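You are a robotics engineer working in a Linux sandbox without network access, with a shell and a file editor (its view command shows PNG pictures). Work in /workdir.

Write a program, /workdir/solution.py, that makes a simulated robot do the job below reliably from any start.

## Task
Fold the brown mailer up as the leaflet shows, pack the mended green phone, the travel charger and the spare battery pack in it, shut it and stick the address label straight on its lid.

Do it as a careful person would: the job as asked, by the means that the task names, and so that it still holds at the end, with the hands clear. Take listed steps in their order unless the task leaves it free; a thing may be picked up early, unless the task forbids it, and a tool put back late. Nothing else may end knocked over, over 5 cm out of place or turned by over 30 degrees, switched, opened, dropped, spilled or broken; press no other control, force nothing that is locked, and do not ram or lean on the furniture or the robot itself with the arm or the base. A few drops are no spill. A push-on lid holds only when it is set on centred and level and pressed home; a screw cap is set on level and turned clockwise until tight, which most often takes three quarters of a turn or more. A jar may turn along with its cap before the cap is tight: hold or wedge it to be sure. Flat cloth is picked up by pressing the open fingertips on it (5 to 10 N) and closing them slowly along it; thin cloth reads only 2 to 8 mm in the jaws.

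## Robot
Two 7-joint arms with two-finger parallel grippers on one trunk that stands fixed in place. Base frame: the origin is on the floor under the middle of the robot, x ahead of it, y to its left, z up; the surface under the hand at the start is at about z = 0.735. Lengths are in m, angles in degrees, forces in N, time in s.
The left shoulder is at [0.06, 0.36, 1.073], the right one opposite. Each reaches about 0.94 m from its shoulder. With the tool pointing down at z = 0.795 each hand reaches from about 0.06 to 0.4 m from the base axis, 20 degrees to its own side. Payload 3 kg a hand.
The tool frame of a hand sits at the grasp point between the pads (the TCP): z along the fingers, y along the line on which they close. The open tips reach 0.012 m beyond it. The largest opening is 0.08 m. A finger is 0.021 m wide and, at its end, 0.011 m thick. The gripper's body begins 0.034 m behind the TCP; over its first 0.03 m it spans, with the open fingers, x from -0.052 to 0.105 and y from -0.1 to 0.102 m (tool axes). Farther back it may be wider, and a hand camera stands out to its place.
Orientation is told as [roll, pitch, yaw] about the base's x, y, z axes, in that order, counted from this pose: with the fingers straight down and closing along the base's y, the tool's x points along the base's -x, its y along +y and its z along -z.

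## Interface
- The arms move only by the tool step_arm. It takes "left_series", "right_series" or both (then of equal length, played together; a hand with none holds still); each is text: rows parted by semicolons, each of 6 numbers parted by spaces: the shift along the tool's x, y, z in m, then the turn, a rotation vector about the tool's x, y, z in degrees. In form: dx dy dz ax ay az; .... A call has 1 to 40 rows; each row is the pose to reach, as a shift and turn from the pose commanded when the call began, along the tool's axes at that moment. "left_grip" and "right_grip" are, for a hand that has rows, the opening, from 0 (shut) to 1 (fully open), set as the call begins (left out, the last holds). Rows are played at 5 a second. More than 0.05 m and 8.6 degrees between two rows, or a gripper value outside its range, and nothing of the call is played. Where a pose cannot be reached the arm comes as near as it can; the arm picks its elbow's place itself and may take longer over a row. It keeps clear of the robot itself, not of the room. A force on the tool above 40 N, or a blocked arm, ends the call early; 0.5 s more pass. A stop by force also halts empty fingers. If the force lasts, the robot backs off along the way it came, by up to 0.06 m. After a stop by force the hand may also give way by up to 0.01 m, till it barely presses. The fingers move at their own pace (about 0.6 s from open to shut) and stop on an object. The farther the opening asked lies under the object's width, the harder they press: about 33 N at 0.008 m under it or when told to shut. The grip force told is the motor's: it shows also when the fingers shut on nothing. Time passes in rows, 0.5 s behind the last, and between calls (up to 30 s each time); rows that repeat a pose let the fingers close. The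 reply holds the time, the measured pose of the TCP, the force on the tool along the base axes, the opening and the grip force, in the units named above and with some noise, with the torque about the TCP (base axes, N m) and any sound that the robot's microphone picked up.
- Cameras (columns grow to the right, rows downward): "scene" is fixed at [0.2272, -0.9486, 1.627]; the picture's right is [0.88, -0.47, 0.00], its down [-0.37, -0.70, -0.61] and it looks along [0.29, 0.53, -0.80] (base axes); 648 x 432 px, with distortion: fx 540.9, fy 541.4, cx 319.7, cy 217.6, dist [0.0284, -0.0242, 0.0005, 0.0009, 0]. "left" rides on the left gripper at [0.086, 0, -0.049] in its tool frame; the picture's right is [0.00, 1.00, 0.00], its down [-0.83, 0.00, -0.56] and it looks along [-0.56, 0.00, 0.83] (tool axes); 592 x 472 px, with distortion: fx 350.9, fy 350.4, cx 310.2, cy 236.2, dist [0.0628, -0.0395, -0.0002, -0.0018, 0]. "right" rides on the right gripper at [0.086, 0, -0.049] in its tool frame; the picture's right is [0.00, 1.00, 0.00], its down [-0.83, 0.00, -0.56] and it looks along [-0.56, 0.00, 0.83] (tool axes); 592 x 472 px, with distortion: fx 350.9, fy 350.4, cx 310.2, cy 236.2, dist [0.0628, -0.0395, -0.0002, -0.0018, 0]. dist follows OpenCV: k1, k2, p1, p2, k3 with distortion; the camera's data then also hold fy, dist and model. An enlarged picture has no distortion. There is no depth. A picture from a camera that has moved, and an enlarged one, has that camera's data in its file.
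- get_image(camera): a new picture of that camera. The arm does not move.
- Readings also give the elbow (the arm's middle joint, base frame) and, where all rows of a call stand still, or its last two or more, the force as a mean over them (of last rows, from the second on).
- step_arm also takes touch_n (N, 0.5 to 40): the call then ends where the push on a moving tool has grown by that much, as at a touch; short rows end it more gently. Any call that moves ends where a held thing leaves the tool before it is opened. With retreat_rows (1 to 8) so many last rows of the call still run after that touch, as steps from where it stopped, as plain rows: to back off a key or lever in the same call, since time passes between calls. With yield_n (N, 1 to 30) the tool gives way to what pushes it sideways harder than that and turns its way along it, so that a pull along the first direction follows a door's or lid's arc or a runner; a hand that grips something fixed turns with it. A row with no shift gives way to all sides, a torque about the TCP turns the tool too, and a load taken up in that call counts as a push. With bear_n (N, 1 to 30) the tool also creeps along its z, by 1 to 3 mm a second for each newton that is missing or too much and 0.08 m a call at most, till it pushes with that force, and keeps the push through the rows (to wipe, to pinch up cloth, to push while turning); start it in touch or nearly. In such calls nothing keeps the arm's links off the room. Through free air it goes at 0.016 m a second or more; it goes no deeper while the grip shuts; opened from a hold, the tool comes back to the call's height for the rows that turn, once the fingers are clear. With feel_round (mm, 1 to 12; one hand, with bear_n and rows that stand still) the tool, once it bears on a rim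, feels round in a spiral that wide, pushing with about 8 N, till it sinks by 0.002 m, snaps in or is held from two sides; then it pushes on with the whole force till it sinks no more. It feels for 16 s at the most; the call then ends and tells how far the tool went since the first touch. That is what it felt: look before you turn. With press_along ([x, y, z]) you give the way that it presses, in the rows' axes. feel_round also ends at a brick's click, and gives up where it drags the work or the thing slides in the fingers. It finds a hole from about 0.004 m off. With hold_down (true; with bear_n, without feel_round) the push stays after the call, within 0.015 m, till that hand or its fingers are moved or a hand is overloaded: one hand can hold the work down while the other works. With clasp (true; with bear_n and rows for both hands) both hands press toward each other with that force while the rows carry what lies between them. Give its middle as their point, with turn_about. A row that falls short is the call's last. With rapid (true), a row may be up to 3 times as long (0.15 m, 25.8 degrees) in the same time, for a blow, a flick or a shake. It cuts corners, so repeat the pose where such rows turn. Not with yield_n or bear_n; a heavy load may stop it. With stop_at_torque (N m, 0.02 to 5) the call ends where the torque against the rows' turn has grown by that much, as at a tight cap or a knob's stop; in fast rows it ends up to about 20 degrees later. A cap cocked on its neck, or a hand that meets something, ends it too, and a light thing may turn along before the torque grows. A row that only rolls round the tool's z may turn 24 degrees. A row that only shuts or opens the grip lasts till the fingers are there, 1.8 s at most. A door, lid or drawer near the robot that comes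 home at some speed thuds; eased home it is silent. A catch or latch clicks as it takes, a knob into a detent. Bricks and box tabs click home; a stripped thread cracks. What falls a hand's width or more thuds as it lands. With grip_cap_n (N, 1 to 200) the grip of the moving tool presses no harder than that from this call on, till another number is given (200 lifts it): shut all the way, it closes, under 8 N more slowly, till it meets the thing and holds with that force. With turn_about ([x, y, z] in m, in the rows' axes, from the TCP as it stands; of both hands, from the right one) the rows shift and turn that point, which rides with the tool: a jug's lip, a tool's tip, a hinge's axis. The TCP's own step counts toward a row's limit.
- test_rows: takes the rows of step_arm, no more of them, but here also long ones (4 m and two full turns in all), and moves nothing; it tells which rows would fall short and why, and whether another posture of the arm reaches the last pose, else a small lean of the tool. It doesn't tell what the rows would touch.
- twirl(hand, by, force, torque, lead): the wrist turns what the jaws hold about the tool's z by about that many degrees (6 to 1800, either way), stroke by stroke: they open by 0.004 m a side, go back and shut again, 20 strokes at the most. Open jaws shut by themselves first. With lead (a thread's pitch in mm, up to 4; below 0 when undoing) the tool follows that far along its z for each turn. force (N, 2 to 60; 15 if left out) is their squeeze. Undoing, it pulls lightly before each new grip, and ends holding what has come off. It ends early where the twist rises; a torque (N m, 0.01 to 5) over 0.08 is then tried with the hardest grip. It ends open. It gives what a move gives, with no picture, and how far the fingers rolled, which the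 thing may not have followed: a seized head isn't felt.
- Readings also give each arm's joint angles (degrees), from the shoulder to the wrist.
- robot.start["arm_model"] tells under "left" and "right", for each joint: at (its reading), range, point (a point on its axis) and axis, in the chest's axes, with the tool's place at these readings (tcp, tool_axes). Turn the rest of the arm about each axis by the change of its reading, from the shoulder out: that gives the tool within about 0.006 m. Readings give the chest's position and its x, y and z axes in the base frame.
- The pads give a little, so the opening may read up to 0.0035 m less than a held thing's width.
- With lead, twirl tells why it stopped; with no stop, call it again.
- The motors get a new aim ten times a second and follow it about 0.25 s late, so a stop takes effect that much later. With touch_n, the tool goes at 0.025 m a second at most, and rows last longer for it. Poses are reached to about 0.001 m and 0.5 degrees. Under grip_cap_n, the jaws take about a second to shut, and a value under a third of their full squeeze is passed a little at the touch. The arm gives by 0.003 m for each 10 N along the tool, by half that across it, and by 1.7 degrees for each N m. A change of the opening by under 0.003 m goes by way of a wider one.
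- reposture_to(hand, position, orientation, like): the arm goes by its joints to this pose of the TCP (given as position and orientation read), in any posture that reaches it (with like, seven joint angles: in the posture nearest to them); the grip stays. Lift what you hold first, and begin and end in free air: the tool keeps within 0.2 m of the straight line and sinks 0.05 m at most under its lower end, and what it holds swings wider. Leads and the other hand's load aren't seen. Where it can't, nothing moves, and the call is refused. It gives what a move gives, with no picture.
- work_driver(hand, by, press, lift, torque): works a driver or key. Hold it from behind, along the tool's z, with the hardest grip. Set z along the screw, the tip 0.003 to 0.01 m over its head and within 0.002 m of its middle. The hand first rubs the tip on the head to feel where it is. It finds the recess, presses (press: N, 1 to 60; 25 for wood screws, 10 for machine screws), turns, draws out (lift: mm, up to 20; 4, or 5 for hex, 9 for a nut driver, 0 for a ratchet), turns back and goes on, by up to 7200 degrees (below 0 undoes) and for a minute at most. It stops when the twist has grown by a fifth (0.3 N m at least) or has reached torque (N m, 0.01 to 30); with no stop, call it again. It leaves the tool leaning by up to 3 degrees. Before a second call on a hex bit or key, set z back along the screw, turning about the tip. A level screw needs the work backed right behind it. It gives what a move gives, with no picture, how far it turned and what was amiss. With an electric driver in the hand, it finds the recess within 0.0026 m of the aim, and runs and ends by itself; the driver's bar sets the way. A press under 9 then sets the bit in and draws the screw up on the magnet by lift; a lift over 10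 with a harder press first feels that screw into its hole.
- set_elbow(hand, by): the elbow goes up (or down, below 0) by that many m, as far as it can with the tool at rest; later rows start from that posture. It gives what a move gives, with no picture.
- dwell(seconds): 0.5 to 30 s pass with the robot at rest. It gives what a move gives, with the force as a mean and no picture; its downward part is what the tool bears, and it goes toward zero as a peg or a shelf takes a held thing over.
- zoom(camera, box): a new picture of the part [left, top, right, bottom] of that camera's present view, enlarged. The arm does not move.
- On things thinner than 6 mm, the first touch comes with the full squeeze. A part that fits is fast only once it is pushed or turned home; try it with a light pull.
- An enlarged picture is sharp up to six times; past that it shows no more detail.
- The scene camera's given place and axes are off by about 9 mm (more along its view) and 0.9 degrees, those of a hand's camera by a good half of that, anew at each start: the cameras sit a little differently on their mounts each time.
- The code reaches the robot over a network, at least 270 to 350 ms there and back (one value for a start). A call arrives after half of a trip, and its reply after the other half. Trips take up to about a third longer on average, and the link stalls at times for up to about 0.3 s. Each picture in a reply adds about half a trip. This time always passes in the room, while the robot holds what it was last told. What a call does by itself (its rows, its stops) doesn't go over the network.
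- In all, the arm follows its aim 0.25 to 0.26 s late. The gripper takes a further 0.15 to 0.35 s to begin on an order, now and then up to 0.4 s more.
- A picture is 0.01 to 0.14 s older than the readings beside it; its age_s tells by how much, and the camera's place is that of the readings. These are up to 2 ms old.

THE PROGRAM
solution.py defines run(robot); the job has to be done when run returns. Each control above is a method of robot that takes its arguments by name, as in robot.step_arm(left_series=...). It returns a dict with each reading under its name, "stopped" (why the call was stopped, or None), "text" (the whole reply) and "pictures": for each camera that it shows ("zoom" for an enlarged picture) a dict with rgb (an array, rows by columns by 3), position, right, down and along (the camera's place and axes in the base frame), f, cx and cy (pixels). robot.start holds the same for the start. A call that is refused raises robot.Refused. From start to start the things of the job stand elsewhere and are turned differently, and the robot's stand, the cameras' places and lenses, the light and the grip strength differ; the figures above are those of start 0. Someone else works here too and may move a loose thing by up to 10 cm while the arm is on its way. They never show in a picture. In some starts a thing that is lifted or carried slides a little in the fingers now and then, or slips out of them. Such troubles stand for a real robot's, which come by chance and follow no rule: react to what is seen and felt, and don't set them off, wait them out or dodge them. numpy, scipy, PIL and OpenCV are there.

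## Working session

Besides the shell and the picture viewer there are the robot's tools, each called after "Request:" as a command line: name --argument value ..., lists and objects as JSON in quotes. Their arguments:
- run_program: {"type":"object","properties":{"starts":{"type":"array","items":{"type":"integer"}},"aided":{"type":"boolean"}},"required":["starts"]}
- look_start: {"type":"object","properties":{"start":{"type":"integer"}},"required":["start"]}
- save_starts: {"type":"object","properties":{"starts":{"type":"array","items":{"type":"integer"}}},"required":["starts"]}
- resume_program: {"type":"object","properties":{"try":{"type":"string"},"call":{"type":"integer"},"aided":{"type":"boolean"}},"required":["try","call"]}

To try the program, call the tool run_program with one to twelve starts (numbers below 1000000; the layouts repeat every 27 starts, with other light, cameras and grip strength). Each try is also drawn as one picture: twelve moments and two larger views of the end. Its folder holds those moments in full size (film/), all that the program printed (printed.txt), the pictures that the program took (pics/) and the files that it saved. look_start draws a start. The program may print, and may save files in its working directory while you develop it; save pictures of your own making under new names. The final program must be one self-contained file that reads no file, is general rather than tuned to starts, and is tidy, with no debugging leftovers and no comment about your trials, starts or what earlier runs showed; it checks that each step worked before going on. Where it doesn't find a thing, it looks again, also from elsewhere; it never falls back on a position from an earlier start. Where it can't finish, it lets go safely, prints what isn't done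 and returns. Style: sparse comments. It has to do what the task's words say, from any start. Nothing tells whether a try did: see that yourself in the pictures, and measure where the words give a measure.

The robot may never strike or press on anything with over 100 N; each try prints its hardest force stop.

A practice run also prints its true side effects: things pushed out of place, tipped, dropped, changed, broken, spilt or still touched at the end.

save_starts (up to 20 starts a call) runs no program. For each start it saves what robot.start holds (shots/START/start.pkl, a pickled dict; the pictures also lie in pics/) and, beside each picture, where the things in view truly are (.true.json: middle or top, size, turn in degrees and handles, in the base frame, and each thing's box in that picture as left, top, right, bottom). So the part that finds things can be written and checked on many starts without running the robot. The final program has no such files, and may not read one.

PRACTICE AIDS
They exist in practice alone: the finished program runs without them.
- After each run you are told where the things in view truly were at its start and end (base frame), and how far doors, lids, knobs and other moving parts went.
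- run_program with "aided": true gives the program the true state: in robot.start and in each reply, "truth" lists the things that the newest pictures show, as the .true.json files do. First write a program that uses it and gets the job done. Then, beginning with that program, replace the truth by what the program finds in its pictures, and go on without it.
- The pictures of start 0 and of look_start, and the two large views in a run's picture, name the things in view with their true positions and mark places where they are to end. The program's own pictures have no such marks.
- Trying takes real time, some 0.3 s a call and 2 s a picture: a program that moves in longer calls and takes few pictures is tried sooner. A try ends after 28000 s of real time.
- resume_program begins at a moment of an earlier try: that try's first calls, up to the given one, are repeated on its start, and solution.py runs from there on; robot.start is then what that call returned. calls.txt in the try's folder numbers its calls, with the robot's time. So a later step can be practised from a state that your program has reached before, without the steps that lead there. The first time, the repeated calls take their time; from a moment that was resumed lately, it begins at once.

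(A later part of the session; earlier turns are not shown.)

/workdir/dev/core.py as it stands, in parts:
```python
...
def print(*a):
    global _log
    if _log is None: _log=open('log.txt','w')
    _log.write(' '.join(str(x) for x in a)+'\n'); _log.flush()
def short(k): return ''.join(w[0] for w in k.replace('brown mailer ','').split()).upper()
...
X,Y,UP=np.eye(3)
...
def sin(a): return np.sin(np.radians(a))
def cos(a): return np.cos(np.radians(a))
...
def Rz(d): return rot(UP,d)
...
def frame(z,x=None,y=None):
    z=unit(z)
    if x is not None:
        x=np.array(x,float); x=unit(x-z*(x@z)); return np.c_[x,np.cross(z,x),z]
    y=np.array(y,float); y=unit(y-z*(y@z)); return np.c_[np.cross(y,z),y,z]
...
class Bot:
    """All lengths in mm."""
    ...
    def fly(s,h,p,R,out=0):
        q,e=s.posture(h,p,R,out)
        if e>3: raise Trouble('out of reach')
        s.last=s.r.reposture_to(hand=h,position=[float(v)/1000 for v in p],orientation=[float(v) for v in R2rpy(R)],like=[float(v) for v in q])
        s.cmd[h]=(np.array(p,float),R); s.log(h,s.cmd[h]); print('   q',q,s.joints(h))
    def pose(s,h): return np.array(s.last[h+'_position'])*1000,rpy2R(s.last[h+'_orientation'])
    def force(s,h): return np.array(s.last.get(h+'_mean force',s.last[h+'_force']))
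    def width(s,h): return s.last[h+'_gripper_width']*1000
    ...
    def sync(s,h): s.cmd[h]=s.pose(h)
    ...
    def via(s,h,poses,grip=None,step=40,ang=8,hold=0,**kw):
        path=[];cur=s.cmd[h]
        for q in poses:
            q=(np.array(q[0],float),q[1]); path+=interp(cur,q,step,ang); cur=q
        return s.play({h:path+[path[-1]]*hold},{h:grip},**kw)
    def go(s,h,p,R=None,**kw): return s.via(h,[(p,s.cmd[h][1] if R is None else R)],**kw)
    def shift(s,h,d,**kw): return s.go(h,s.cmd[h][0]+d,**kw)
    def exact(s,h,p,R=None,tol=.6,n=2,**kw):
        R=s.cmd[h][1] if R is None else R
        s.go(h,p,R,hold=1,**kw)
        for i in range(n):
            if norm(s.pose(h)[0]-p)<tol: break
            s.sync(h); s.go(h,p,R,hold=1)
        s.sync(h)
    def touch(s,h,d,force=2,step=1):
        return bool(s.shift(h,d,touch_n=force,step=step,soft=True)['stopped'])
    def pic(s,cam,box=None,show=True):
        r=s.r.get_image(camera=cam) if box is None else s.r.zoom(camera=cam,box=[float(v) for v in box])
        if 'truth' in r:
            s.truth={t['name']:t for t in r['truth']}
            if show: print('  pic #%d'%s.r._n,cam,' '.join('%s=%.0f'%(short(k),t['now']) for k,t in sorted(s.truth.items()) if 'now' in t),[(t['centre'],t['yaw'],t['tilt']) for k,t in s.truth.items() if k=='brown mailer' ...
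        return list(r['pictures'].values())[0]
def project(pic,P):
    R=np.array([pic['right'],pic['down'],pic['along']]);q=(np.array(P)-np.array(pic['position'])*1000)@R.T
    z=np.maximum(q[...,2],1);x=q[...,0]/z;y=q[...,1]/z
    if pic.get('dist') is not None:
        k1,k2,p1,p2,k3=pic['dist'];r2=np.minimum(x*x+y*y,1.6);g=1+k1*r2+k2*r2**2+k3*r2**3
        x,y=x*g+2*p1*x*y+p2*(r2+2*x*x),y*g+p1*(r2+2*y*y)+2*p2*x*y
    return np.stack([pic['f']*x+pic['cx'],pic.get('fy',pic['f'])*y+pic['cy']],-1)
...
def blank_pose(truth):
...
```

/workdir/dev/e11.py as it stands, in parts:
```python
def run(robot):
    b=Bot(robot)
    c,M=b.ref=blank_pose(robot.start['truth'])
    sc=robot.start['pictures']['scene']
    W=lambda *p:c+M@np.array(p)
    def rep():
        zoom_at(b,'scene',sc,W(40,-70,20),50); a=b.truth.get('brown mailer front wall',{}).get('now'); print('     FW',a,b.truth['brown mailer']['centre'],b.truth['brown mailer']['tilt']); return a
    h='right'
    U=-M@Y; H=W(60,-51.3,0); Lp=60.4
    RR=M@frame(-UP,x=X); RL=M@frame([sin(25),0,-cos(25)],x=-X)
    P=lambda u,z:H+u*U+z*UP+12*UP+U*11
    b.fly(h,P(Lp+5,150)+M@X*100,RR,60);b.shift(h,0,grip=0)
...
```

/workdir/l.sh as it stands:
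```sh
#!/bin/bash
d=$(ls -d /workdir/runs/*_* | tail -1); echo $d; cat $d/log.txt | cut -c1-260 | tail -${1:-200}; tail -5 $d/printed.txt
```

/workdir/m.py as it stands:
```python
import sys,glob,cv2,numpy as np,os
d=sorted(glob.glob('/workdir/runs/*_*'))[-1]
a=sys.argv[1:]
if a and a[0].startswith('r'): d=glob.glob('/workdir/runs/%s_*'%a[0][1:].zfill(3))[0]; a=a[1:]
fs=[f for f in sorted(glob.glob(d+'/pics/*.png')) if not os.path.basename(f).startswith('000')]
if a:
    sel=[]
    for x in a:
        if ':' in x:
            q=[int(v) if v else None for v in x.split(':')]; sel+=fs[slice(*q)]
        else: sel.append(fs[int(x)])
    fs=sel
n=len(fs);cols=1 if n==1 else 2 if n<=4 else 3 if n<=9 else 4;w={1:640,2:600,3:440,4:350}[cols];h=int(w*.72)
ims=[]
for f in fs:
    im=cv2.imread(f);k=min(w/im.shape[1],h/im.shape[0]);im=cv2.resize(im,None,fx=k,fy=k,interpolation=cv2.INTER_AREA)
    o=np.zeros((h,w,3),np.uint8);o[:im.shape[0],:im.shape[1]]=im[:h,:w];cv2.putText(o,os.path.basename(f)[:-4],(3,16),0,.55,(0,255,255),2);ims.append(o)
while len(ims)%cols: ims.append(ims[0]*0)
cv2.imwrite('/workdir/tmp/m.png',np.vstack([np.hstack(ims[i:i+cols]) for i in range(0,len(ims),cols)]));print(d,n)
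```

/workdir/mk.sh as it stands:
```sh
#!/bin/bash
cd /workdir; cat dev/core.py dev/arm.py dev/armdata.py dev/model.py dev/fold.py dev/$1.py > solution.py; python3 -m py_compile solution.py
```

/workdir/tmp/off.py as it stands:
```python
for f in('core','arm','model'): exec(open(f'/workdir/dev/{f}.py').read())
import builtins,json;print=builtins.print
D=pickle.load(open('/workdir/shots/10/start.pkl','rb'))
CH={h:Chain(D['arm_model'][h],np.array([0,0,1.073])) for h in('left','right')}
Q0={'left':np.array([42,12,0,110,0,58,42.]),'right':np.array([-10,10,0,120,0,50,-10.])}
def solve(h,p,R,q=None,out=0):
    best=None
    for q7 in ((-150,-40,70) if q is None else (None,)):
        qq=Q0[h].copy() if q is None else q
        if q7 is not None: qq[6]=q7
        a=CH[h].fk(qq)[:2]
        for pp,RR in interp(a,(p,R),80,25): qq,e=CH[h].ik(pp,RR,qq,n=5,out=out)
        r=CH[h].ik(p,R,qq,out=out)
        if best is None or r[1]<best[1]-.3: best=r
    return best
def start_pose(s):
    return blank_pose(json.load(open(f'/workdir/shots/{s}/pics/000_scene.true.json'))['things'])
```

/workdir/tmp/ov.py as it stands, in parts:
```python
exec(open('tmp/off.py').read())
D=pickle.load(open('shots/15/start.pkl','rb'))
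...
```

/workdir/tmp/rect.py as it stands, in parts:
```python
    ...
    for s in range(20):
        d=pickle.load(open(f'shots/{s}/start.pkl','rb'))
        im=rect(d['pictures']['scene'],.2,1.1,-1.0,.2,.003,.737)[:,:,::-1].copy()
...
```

Request:
run_program --starts '[15]' --aided true

```text
start 15: the program ran to its end; ended at 264 s after 145 calls; force stops 0; side effects: none; picture: runs/036_start15/film.png
truly, at the start (base frame, m): brown mailer middle [0.504, -0.378, 0.738], turned -69.0 degrees; mended green phone middle [0.439, -0.641, 0.743], turned -89.0 degrees; brown mailer inside top [0.508, -0.376, 0.74], turned -69.0 degrees; travel charger middle [0.737, -0.673, 0.745], turned -80.0 degrees; spare battery pack middle [0.579, -0.725, 0.743], turned 26.0 degrees; address label middle [0.529, -0.034, 0.81], turned -87.0 degrees; label feeder middle [0.572, -0.032, 0.772], turned -87.0 degrees; brown mailer left inner wall middle [0.435, -0.2, 0.738], turned to -0.0 degrees (shut 90.0, open 0.0); brown mailer front wall middle [0.428, -0.407, 0.738], turned to 0.0 degrees (shut 90.0, open 0.0); brown mailer left wall top middle [0.447, -0.231, 0.738], turned to -0.0 degrees (shut 90.0, open 0.0); brown mailer left front ear middle [0.388, -0.302, 0.738], turned to -0.0 degrees (shut 90.0, open 0.0); brown mailer left back ear middle [0.538, -0.243, 0.738], turned to 0.0 degrees (shut 90.0, open 0.0); brown mailer right front ear middle [0.471, -0.512, 0.738], turned to -0.0 degrees (shut 90.0, open 0.0); brown mailer left outer wall middle [0.459, -0.262, 0.738], turned to -0.0 degrees (shut 90.0, open 0.0); brown mailer left lid wing middle [0.618, -0.221, 0.738], turned to 0.0 degrees (shut 90.0, open 0.0); thumb nut middle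 [0.44, 0.105, 0.744], turned 90.0 degrees
truly, at the end (base frame, m): brown mailer middle [0.504, -0.378, 0.738], turned -69.0 degrees; mended green phone middle [0.439, -0.641, 0.743], turned -89.0 degrees; brown mailer inside top [0.508, -0.376, 0.74], turned -69.0 degrees; travel charger middle [0.737, -0.673, 0.745], turned -80.0 degrees; spare battery pack middle [0.579, -0.725, 0.743], turned 26.0 degrees; address label middle [0.529, -0.034, 0.81], turned -87.0 degrees; brown mailer right back ear middle [0.621, -0.453, 0.738], turned to 0.0 degrees (shut 90.0, open 0.0); brown mailer right lid wing middle [0.694, -0.415, 0.738], turned to 0.0 degrees (shut 90.0, open 0.0); brown mailer right inner wall middle [0.574, -0.555, 0.738], turned to -0.0 degrees (shut 90.0, open 0.0); brown mailer right wall top middle [0.562, -0.525, 0.738], turned to -0.0 degrees (shut 90.0, open 0.0); brown mailer right outer wall middle [0.55, -0.493, 0.738], turned to -0.0 degrees (shut 90.0, open 0.0); brown mailer back wall middle [0.581, -0.348, 0.738], turned to -0.0 degrees (shut 90.0, open 0.0); brown mailer lid middle [0.656, -0.318, 0.738], turned to -0.0 degrees (shut 90.0, open 0.0); brown mailer right front ear middle [0.471, -0.512, 0.738], turned to -0.0 degrees (shut 90.0, open 0.0); brown mailer tuck flap middle [0.727, -0.29, 0.738], turned to -0.0 degrees (shut 90.0, open 0.0); brown mailer front wall middle [0.428, -0.407, 0.738], turned to 0.0 degrees (shut 90.0, open 0.0)
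truly, parts that move: brown mailer left inner wall turns from 90 (shut) to 0 (open) degrees: -0 at the start, -0 to -0 on the way, -0 at the end; brown mailer front wall turns from 90 (shut) to 0 (open) degrees: 0 at the start, 0 to 0 on the way, 0 at the end; brown mailer left wall top turns from 90 (shut) to 0 (open) degrees: -0 at the start, -0 to -0 on the way, -0 at the end; brown mailer left front ear turns from 90 (shut) to 0 (open) degrees: -0 at the start, -0 to -0 on the way, -0 at the end; brown mailer left back ear turns from 90 (shut) to 0 (open) degrees: 0 at the start, 0 to 0 on the way, 0 at the end; brown mailer right front ear turns from 90 (shut) to 0 (open) degrees: -0 at the start, -0 to -0 on the way, -0 at the end; brown mailer left outer wall turns from 90 (shut) to 0 (open) degrees: -0 at the start, -0 to -0 on the way, -0 at the end; brown mailer left lid wing turns from 90 (shut) to 0 (open) degrees: 0 at the start, 0 to 0 on the way, 0 at the end
```

```bash
cd /workdir && ./l.sh
```

```text
/workdir/runs/036_start15
   q [ -10.1   37.1    0.   108.4   -0.    34.5 -121.4] [ -12.2   37.2    2.2  108.2   -2.5   34.9 -119.8]
shut ..(0,3) ..(0,2) ..(0,3) ..(0,3) ..(0,3) ..(0,-1) ..(0,3) ..(0,0) ..(0,3) ..(0,3) ..(0,3) ..(0,3) 
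shut tilt ..(0,6) ..(0,3) ..(0,4) ..(0,2) ..(0,6) ..(0,3) ..(0,4) ..(0,3) ..(0,0) ..(0,3) ..(0,3) ..(0,3) 
ajar ..(6,0) ..(7,3) ..(6,3) ..(6,2) ..(6,5) ..(6,3) ..(6,0) ..(6,0) ..(6,2) ..(6,1) ..(6,3) ..(6,2) 
ajar tilt ..(6,2) ..(6,2) ..(6,0) ..(6,3) ..(6,2) ..(5,2) ..(6,4) ..(6,4) ..(6,4) ..(6,3) ..(6,3) ..(6,3) 
```

```bash
cd /workdir && cat > dev/e12.py <<'EOF'
def run(robot):
    b=Bot(robot)
    c,M=b.ref=blank_pose(robot.start['truth'])
    W=lambda *p:c+M@np.array(p)
    h='right'; b.log=lambda *a:None
    b.fly(h,W(60,-128,100),M@frame(-UP,x=X),60); b.pic('right'); b.pic('scene')
    for name,tilt,grip in(('shut',0,0),('shut tilt',3,0),('ajar',0,6)):
        R=M@frame([sin(tilt),0,-cos(tilt)],x=X); out=''
        for i in range(12):
            b.go(h,W(40+i*4,-131-grip/2,15),R,grip=grip,hold=1 if i else 5)
            b.touch(h,-UP*9); a='X' if 'passed its limit' in b.last['text'] else '.'
            b.shift(h,M@Y*5-UP*1,step=1,soft=True); a+='X' if 'passed its limit' in b.last['text'] else '.'
            out+=a+'(%.0f,%.0f,%.1f) '%(b.width(h),b.force(h)[2],b.pose(h)[0][2]-c[2])
            b.sync(h)
        print(name,out)
EOF
./mk.sh e12
```

```text
(no output)
```

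Request:
run_program --starts '[15]'

```text
start 15: the program crashed; ended at 0 s after 0 calls; force stops 0; side effects: none; picture: runs/037_start15/film.png
truly, at the start (base frame, m): brown mailer middle [0.504, -0.378, 0.738], turned -69.0 degrees; mended green phone middle [0.439, -0.641, 0.743], turned -89.0 degrees; brown mailer inside top [0.508, -0.376, 0.74], turned -69.0 degrees; travel charger middle [0.737, -0.673, 0.745], turned -80.0 degrees; spare battery pack middle [0.579, -0.725, 0.743], turned 26.0 degrees; address label middle [0.529, -0.034, 0.81], turned -87.0 degrees; label feeder middle [0.572, -0.032, 0.772], turned -87.0 degrees; brown mailer left inner wall middle [0.435, -0.2, 0.738], turned to -0.0 degrees (shut 90.0, open 0.0); brown mailer front wall middle [0.428, -0.407, 0.738], turned to 0.0 degrees (shut 90.0, open 0.0); brown mailer left wall top middle [0.447, -0.231, 0.738], turned to -0.0 degrees (shut 90.0, open 0.0); brown mailer left front ear middle [0.388, -0.302, 0.738], turned to -0.0 degrees (shut 90.0, open 0.0); brown mailer left back ear middle [0.538, -0.243, 0.738], turned to 0.0 degrees (shut 90.0, open 0.0); brown mailer right front ear middle [0.471, -0.512, 0.738], turned to -0.0 degrees (shut 90.0, open 0.0); brown mailer left outer wall middle [0.459, -0.262, 0.738], turned to -0.0 degrees (shut 90.0, open 0.0); brown mailer left lid wing middle [0.618, -0.221, 0.738], turned to 0.0 degrees (shut 90.0, open 0.0); thumb nut middle [0.44, 0.105, 0.744], turned 90.0 degrees
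truly, at the end (base frame, m): brown mailer middle [0.504, -0.378, 0.738], turned -69.0 degrees; mended green phone middle [0.439, -0.641, 0.743], turned -89.0 degrees; brown mailer inside top [0.508, -0.376, 0.74], turned -69.0 degrees; travel charger middle [0.737, -0.673, 0.745], turned -80.0 degrees; spare battery pack middle [0.579, -0.725, 0.743], turned 26.0 degrees; address label middle [0.529, -0.034, 0.81], turned -87.0 degrees; label feeder middle [0.572, -0.032, 0.772], turned -87.0 degrees; brown mailer left inner wall middle [0.435, -0.2, 0.738], turned to -0.0 degrees (shut 90.0, open 0.0); brown mailer front wall middle [0.428, -0.407, 0.738], turned to 0.0 degrees (shut 90.0, open 0.0); brown mailer left wall top middle [0.447, -0.231, 0.738], turned to -0.0 degrees (shut 90.0, open 0.0); brown mailer left front ear middle [0.388, -0.302, 0.738], turned to -0.0 degrees (shut 90.0, open 0.0); brown mailer left back ear middle [0.538, -0.243, 0.738], turned to 0.0 degrees (shut 90.0, open 0.0); brown mailer right front ear middle [0.471, -0.512, 0.738], turned to -0.0 degrees (shut 90.0, open 0.0); brown mailer left outer wall middle [0.459, -0.262, 0.738], turned to -0.0 degrees (shut 90.0, open 0.0); brown mailer left lid wing middle [0.618, -0.221, 0.738], turned to 0.0 degrees (shut 90.0, open 0.0); thumb nut middle [0.44, 0.105, 0.744], turned 90.0 degrees
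truly, parts that move: brown mailer left inner wall turns from 90 (shut) to 0 (open) degrees: -0 at the start, -0 to -0 on the way, -0 at the end; brown mailer front wall turns from 90 (shut) to 0 (open) degrees: 0 at the start, 0 to 0 on the way, 0 at the end; brown mailer left wall top turns from 90 (shut) to 0 (open) degrees: -0 at the start, -0 to -0 on the way, -0 at the end; brown mailer left front ear turns from 90 (shut) to 0 (open) degrees: -0 at the start, -0 to -0 on the way, -0 at the end; brown mailer left back ear turns from 90 (shut) to 0 (open) degrees: 0 at the start, 0 to 0 on the way, 0 at the end; brown mailer right front ear turns from 90 (shut) to 0 (open) degrees: -0 at the start, -0 to -0 on the way, -0 at the end; brown mailer left outer wall turns from 90 (shut) to 0 (open) degrees: -0 at the start, -0 to -0 on the way, -0 at the end; brown mailer left lid wing turns from 90 (shut) to 0 (open) degrees: 0 at the start, 0 to 0 on the way, 0 at the end
Traceback (most recent call last):
  File "solution.py", line 261, in run
    c,M=b.ref=blank_pose(robot.start['truth'])
                         ~~~~~~~~~~~^^^^^^^^^
KeyError: 'truth'
```

```bash
cd /workdir && ./l.sh
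```

```text
/workdir/runs/037_start15
  File "solution.py", line 261, in run
    c,M=b.ref=blank_pose(robot.start['truth'])
                         ~~~~~~~~~~~^^^^^^^^^
KeyError: 'truth'
cat: /workdir/runs/037_start15/log.txt: No such file or directory
```

Request:
run_program --starts '[15]' --aided true

```text
start 15: the program crashed; ended at 138 s after 76 calls; force stops 19, the hardest at 40 N; side effects: none; picture: runs/038_start15/film.png
truly, at the start (base frame, m): brown mailer middle [0.504, -0.378, 0.738], turned -69.0 degrees; mended green phone middle [0.439, -0.641, 0.743], turned -89.0 degrees; brown mailer inside top [0.508, -0.376, 0.74], turned -69.0 degrees; travel charger middle [0.737, -0.673, 0.745], turned -80.0 degrees; spare battery pack middle [0.579, -0.725, 0.743], turned 26.0 degrees; address label middle [0.529, -0.034, 0.81], turned -87.0 degrees; label feeder middle [0.572, -0.032, 0.772], turned -87.0 degrees; brown mailer left inner wall middle [0.435, -0.2, 0.738], turned to -0.0 degrees (shut 90.0, open 0.0); brown mailer front wall middle [0.428, -0.407, 0.738], turned to 0.0 degrees (shut 90.0, open 0.0); brown mailer left wall top middle [0.447, -0.231, 0.738], turned to -0.0 degrees (shut 90.0, open 0.0); brown mailer left front ear middle [0.388, -0.302, 0.738], turned to -0.0 degrees (shut 90.0, open 0.0); brown mailer left back ear middle [0.538, -0.243, 0.738], turned to 0.0 degrees (shut 90.0, open 0.0); brown mailer right front ear middle [0.471, -0.512, 0.738], turned to -0.0 degrees (shut 90.0, open 0.0); brown mailer left outer wall middle [0.459, -0.262, 0.738], turned to -0.0 degrees (shut 90.0, open 0.0); brown mailer left lid wing middle [0.618, -0.221, 0.738], turned to 0.0 degrees (shut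 90.0, open 0.0); thumb nut middle [0.44, 0.105, 0.744], turned 90.0 degrees
truly, at the end (base frame, m): brown mailer middle [0.504, -0.378, 0.738], turned -69.0 degrees; mended green phone middle [0.439, -0.641, 0.743], turned -89.0 degrees; brown mailer inside top [0.508, -0.376, 0.74], turned -69.0 degrees; travel charger middle [0.737, -0.673, 0.745], turned -80.0 degrees; spare battery pack middle [0.579, -0.725, 0.743], turned 26.0 degrees; address label middle [0.529, -0.034, 0.81], turned -87.0 degrees; brown mailer right front ear middle [0.471, -0.512, 0.738], turned to -0.0 degrees (shut 90.0, open 0.0); brown mailer front wall middle [0.428, -0.407, 0.738], turned to 0.0 degrees (shut 90.0, open 0.0); brown mailer right outer wall middle [0.55, -0.493, 0.738], turned to -0.0 degrees (shut 90.0, open 0.0); brown mailer right wall top middle [0.562, -0.525, 0.738], turned to -0.0 degrees (shut 90.0, open 0.0); brown mailer right inner wall middle [0.574, -0.555, 0.738], turned to -0.0 degrees (shut 90.0, open 0.0); brown mailer left front ear middle [0.388, -0.302, 0.738], turned to -0.0 degrees (shut 90.0, open 0.0); brown mailer right back ear middle [0.621, -0.453, 0.738], turned to 0.0 degrees (shut 90.0, open 0.0); brown mailer back wall middle [0.581, -0.348, 0.738], turned to -0.0 degrees (shut 90.0, open 0.0); brown mailer left outer wall middle [0.459, -0.262, 0.738], turned to -0.0 degrees (shut 90.0, open 0.0); brown mailer left wall top middle [0.447, -0.231, 0.738], turned to -0.0 degrees (shut 90.0, open 0.0)
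truly, parts that move: brown mailer left inner wall turns from 90 (shut) to 0 (open) degrees: -0 at the start, -0 to -0 on the way, -0 at the end; brown mailer front wall turns from 90 (shut) to 0 (open) degrees: 0 at the start, 0 to 0 on the way, 0 at the end; brown mailer left wall top turns from 90 (shut) to 0 (open) degrees: -0 at the start, -0 to -0 on the way, -0 at the end; brown mailer left front ear turns from 90 (shut) to 0 (open) degrees: -0 at the start, -0 to -0 on the way, -0 at the end; brown mailer left back ear turns from 90 (shut) to 0 (open) degrees: 0 at the start, 0 to 0 on the way, 0 at the end; brown mailer right front ear turns from 90 (shut) to 0 (open) degrees: -0 at the start, -0 to -0 on the way, -0 at the end; brown mailer left outer wall turns from 90 (shut) to 0 (open) degrees: -0 at the start, -0 to -0 on the way, -0 at the end; brown mailer left lid wing turns from 90 (shut) to 0 (open) degrees: 0 at the start, 0 to 0 on the way, 0 at the end
Traceback (most recent call last):
  File "solution.py", line 268, in run
    b.go(h,W(40+i*4,-131-grip/2,15),R,grip=grip,hold=1 if i else 5)
    ~~~~^^^^^^^^^^^^^^^^^^^^^^^^^^^^^^^^^^^^^^^^^^^^^^^^^^^^^^^^^^^
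  File "solution.py", line 98, in go
    def go(s,h,p,R=None,**kw): return s.via(h,[(p,s.cmd[h][1] if R is None else R)],**kw)
                                      ~~~~~^^^^^^^^^^^^^^^^^^^^^^^^^^^^^^^^^^^^^^^^^^^^^^
  File "solution.py", line 97, in via
    return s.play({h:path+[path[-1]]*hold},{h:grip},**kw)
           ~~~~~~^^^^^^^^^^^^^^^^^^^^^^^^^^^^^^^^^^^^^^^^
  File "solution.py", line 90, in play
    if not soft and 'as much as was asked' not in s.last['text']: raise Trouble(s.last['stopped'])
                                                                  ^^^^^^^^^^^^^^^^^^^^^^^^^^^^^^^^
<run_path>.Trouble: stopped in row 2 (right hand): the force on the tool passed its limit at 40 N (the readings are from after the stop); the commanded pose is now the measured one
```

```bash
cd /workdir && ./l.sh ; python3 m.py
```

```text
/workdir/runs/038_start15
   q [-106.6   10.9   79.8  160.5  -32.    20.5 -107.9] [-106.8   11.    80.   160.5  -32.2   20.4 -108. ]
  pic #3 right BW=-0 FW=0 LFE=-0 LOW=-0 LWT=-0 RBE=0 RFE=-0 RIW=-0 ROW=-0 RWT=-0 [([0.504, -0.378, 0.738], -69.0, 0)]
  pic #4 scene BW=-0 FW=0 LFE=-0 LOW=-0 LWT=-0 RBE=0 RFE=-0 RIW=-0 ROW=-0 RWT=-0 [([0.504, -0.378, 0.738], -69.0, 0)]
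shut .X(0,-0,10.5) .X(0,-0,10.4) ..(0,4,10.5) X.(0,4,10.4) .X(0,3,10.7) ..(1,4,10.5) ..(0,4,10.5) .X(0,0,10.6) ..(0,5,10.6) .X(0,0,10.5) .X(0,-0,10.6) .X(0,-0,10.8) 
shut tilt ..(0,10,10.9) XX(0,1,11.0) .X(0,0,11.2) .X(0,0,10.9) X.(0,3,11.2) XX(0,1,11.5) .X(0,1,11.0) .X(0,1,11.0) ..(0,4,10.8) .X(0,1,11.0) ..(0,5,10.9) ..(0,4,11.0) 
           ~~~~~~^^^^^^^^^^^^^^^^^^^^^^^^^^^^^^^^^^^^^^^^
  File "solution.py", line 90, in play
    if not soft and 'as much as was asked' not in s.last['text']: raise Trouble(s.last['stopped'])
                                                                  ^^^^^^^^^^^^^^^^^^^^^^^^^^^^^^^^
<run_path>.Trouble: stopped in row 2 (right hand): the force on the tool passed its limit at 40 N (the readings are from after the stop); the commanded pose is now the measured one
/workdir/runs/038_start15 2
```

View /workdir/tmp/m.png

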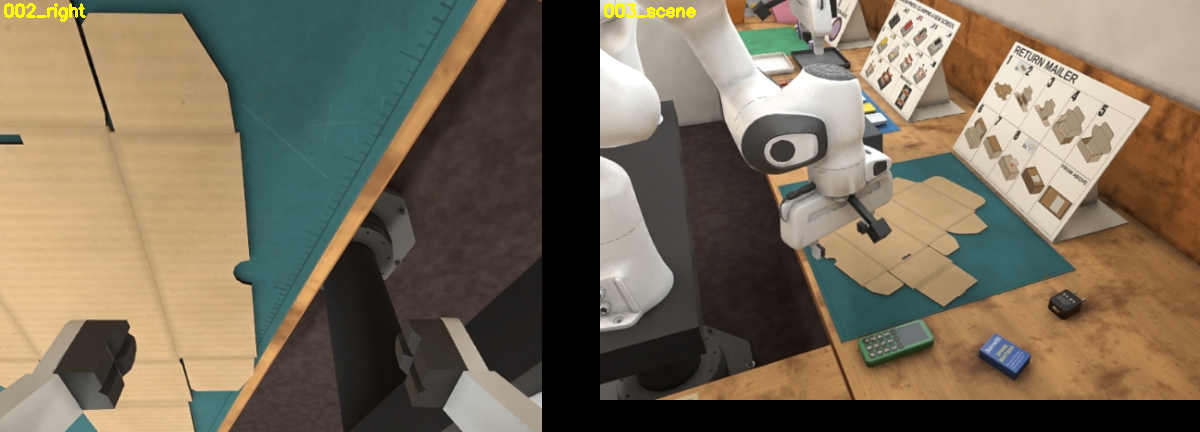

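```bash
cd /workdir && cat > tmp/top.py <<'EOF'
exec(open('tmp/off.py').read())
import sys
ims=[]
for s in map(int,sys.argv[1:]):
    D=pickle.load(open(f'shots/{s}/start.pkl','rb'));pic=D['pictures']['scene']
    k=3.4
    xs=np.arange(1100,150,-k);ys=np.arange(100,-900,-k)
    G=np.stack(np.broadcast_arrays(xs[:,None],ys[None],737.),-1)
    uv=project(pic,G).astype(np.float32)
    im=cv2.remap(pic['rgb'][...,::-1],uv[...,0],uv[...,1],cv2.INTER_LINEAR).copy()
    for x in range(200,1100,200): cv2.line(im,(0,int((1100-x)/k)),(im.shape[1],int((1100-x)/k)),(0,255,255),1);cv2.putText(im,str(x),(0,int((1100-x)/k)-2),0,.35,(0,255,255),1)
    for y in range(0,-900,-200): cv2.line(im,(int((100-y)/k),0),(int((100-y)/k),im.shape[0]),(0,255,255),1)
    cv2.putText(im,str(s),(250,20),0,.7,(0,0,255),2);ims.append(im)
cv2.imwrite('tmp/m.png',np.vstack([np.hstack(ims[i:i+5]) for i in range(0,len(ims),5)]))
EOF
python3 tmp/top.py $(seq 0 19)
```

```text
(no output)
```

View /workdir/tmp/m.png

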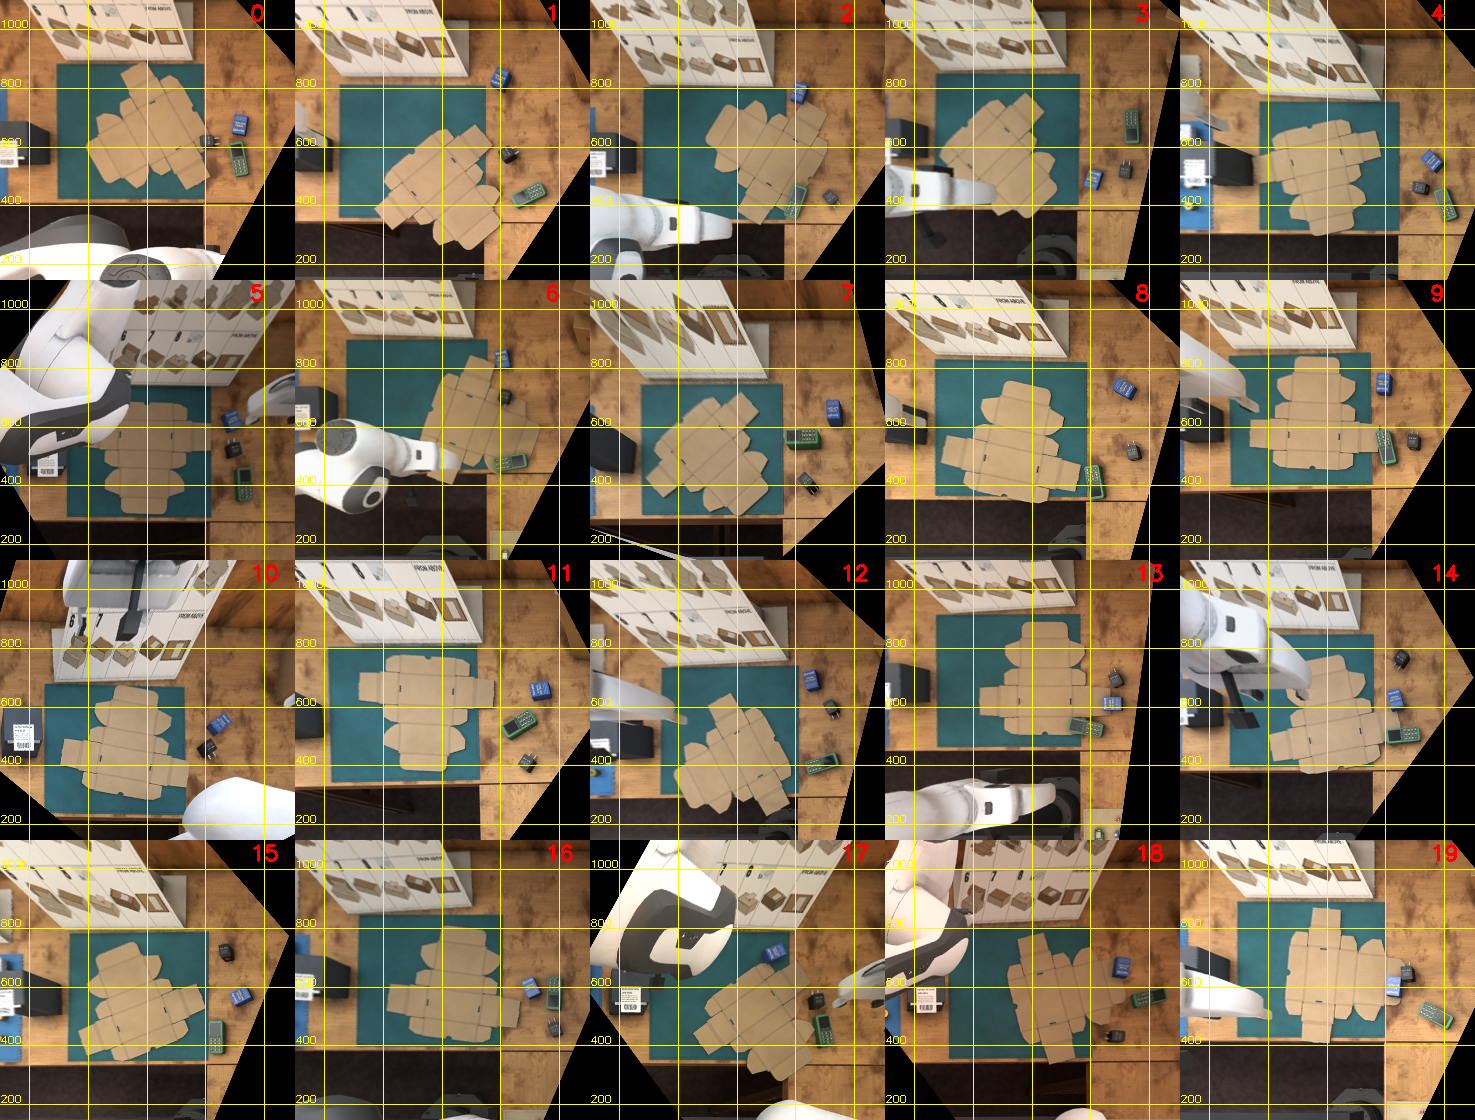

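```bash
cd /workdir && cat > dev/e13.py <<'EOF'
def run(robot):
    b=Bot(robot)
    c,M=b.ref=np.array([470.3,-363.5,738.5]),Rz(-102.1)
    W=lambda *p:c+M@np.array(p)
    sc=b.pic('scene',show=False)
    A={}
    def rep():
        for P in (W(0,80,40),W(0,170,110),W(0,60,160)):
            u,v=project(sc,P); b.pic('scene',[u-60,max(0,v-40),u+60,max(0,v-40)+80],show=False)
            new={short(k):t['now'] for k,t in b.truth.items() if short(k) in('BW','L','TF')}
            A.update(new)
            if len(new)==3: break
        print('      ',A,b.truth.get('brown mailer',{}).get('centre')); return np.array([A['BW'],A['L'],A['TF']])
    h='right'; U=M@Y; H=W(35,51.3,0)
    def flap(bw,l,tf,r=42):
        a=np.cumsum([bw,l,tf]); u=[60.9,100,r]@cos(a); z=[60.9,100,r]@sin(a)
        return H+u*U+z*UP,M@frame([0,-cos(a[2]),-sin(a[2])],x=X)
    a=rep()
    if a[1]<20: return
    R=b.cmd[h][1]
    tip=lambda q:(flap(*q,r=45)[0]+UP*15-U*9,R)
    b.via(h,[(tip(a)[0]+UP*25-U*15,R),tip(a),tip(a*.66),tip(a*.33),tip(a*.03)],step=12,hold=3); rep()
    b.via(h,[tip(a*.33),tip(a*.66),tip(a),(tip(a)[0]+UP*60,R)],step=15); a=rep()
    b.go(h,flap(*a,r=95)[0]+UP*40,flap(*a)[1],grip=80)
    b.go(h,*flap(*a,r=85)); b.exact(h,*flap(*a),n=1)
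    b.shift(h,0,grip=0,hold=4); rep()
    for nxt in([60,10,0],[100,0,-10],[100,-45,20],[100,-90,60]):
        b.via(h,[flap(*q) for q in np.linspace(a,nxt,9)[1:]],hold=3); a=np.array(nxt); rep()
    b.shift(h,0,grip=80,hold=4); rep()
    b.shift(h,-b.cmd[h][1][:,2]*60); rep()
EOF
./mk.sh e13
```

```text
(no output)
```

Request:
resume_program --try "021_start8" --call 27 --aided true

```text
start 8: the program crashed; ended at 55 s after 4 calls; force stops 0; side effects: pk box is still touched; pk box left roll is still touched; pk box left inner is still touched; picture: runs/039_start8/film.png
truly, at the start (base frame, m): brown mailer middle [0.47, -0.364, 0.738], turned -102.0 degrees; mended green phone middle [0.41, -0.639, 0.743], turned 100.0 degrees; brown mailer inside top [0.474, -0.364, 0.74], turned -102.0 degrees; travel charger middle [0.517, -0.763, 0.745], turned -76.0 degrees; spare battery pack middle [0.721, -0.733, 0.743], turned 151.0 degrees; address label middle [0.539, -0.03, 0.81], turned -92.0 degrees; label feeder middle [0.582, -0.031, 0.772], turned -92.0 degrees; pressure plate middle [0.655, 0.12, 0.749], turned -90.0 degrees; brown mailer right wall top middle [0.437, -0.518, 0.738], turned to -0.0 degrees (shut 90.0, open 0.0); brown mailer right outer wall middle [0.444, -0.485, 0.738], turned to -0.0 degrees (shut 90.0, open 0.0); brown mailer right inner wall middle [0.43, -0.55, 0.738], turned to -0.0 degrees (shut 90.0, open 0.0); brown mailer right back ear middle [0.526, -0.49, 0.738], turned to 0.0 degrees (shut 90.0, open 0.0); thumb nut middle [0.515, 0.105, 0.744], turned 90.0 degrees; brown mailer right front ear middle [0.368, -0.457, 0.738], turned to -0.0 degrees (shut 90.0, open 0.0); brown mailer right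 lid wing middle [0.607, -0.499, 0.738], turned to 0.0 degrees (shut 90.0, open 0.0); brown mailer left inner wall middle [0.51, -0.177, 0.738], turned to -0.0 degrees (shut 90.0, open 0.0)
truly, at the end (base frame, m): brown mailer middle [0.471, -0.364, 0.738], turned -102.0 degrees; mended green phone middle [0.41, -0.639, 0.743], turned 100.0 degrees; brown mailer inside top [0.475, -0.365, 0.74], turned -102.0 degrees; travel charger middle [0.517, -0.763, 0.745], turned -76.0 degrees; spare battery pack middle [0.721, -0.733, 0.743], turned 151.0 degrees; address label middle [0.539, -0.03, 0.81], turned -92.0 degrees; brown mailer left outer wall middle [0.496, -0.243, 0.738], turned to -0.0 degrees (shut 90.0, open 0.0); brown mailer left wall top middle [0.503, -0.21, 0.738], turned to 0.0 degrees (shut 90.0, open 0.0); brown mailer left front ear middle [0.415, -0.238, 0.739], turned to 0.0 degrees (shut 90.0, open 0.0); brown mailer left inner wall middle [0.51, -0.178, 0.738], turned to 0.0 degrees (shut 90.0, open 0.0); brown mailer left back ear middle [0.573, -0.271, 0.738], turned to 0.0 degrees (shut 90.0, open 0.0); brown mailer front wall middle [0.391, -0.347, 0.739], turned to 0.0 degrees (shut 90.0, open 0.0); brown mailer back wall middle [0.551, -0.381, 0.739], turned to -0.0 degrees (shut 90.0, open 0.0); brown mailer left lid wing middle [0.651, -0.296, 0.738], turned to 0.0 degrees (shut 90.0, open 0.0); brown mailer lid middle [0.63, -0.398, 0.739], turned to -0.0 degrees (shut 90.0, open 0.0); brown mailer right lid wing middle [0.608, -0.5, 0.739], turned to -0.0 degrees (shut 90.0, open 0.0)
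truly, parts that move: brown mailer right wall top turns from 90 (shut) to 0 (open) degrees: -0 at the start, -0 to -0 on the way, -0 at the end; brown mailer right outer wall turns from 90 (shut) to 0 (open) degrees: -0 at the start, -0 to -0 on the way, -0 at the end; brown mailer right inner wall turns from 90 (shut) to 0 (open) degrees: -0 at the start, -0 to -0 on the way, -0 at the end; brown mailer right back ear turns from 90 (shut) to 0 (open) degrees: 0 at the start, 0 to 0 on the way, -0 at the end; brown mailer right front ear turns from 90 (shut) to 0 (open) degrees: -0 at the start, -0 to -0 on the way, -0 at the end; brown mailer right lid wing turns from 90 (shut) to 0 (open) degrees: 0 at the start, 0 to 0 on the way, -0 at the end; brown mailer left inner wall turns from 90 (shut) to 0 (open) degrees: -0 at the start, -0 to -0 on the way, 0 at the end; brown mailer tuck flap turns from 90 (shut) to 0 (open) degrees: -0 at the start, -0 to -0 on the way, 0 at the end
Traceback (most recent call last):
  File "solution.py", line 276, in run
    a=rep()
  File "solution.py", line 271, in rep
    print('      ',A,b.truth.get('brown mailer',{}).get('centre')); return np.array([A['BW'],A['L'],A['TF']])
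                                                                                                    ~^^^^^^
KeyError: 'TF'
```

```bash
cd /workdir && ./l.sh
```

```text
/workdir/runs/039_start8
       {'BW': -0.0, 'L': -0.0} [0.471, -0.364, 0.738]
    a=rep()
  File "solution.py", line 271, in rep
    print('      ',A,b.truth.get('brown mailer',{}).get('centre')); return np.array([A['BW'],A['L'],A['TF']])
                                                                                                    ~^^^^^^
KeyError: 'TF'
```

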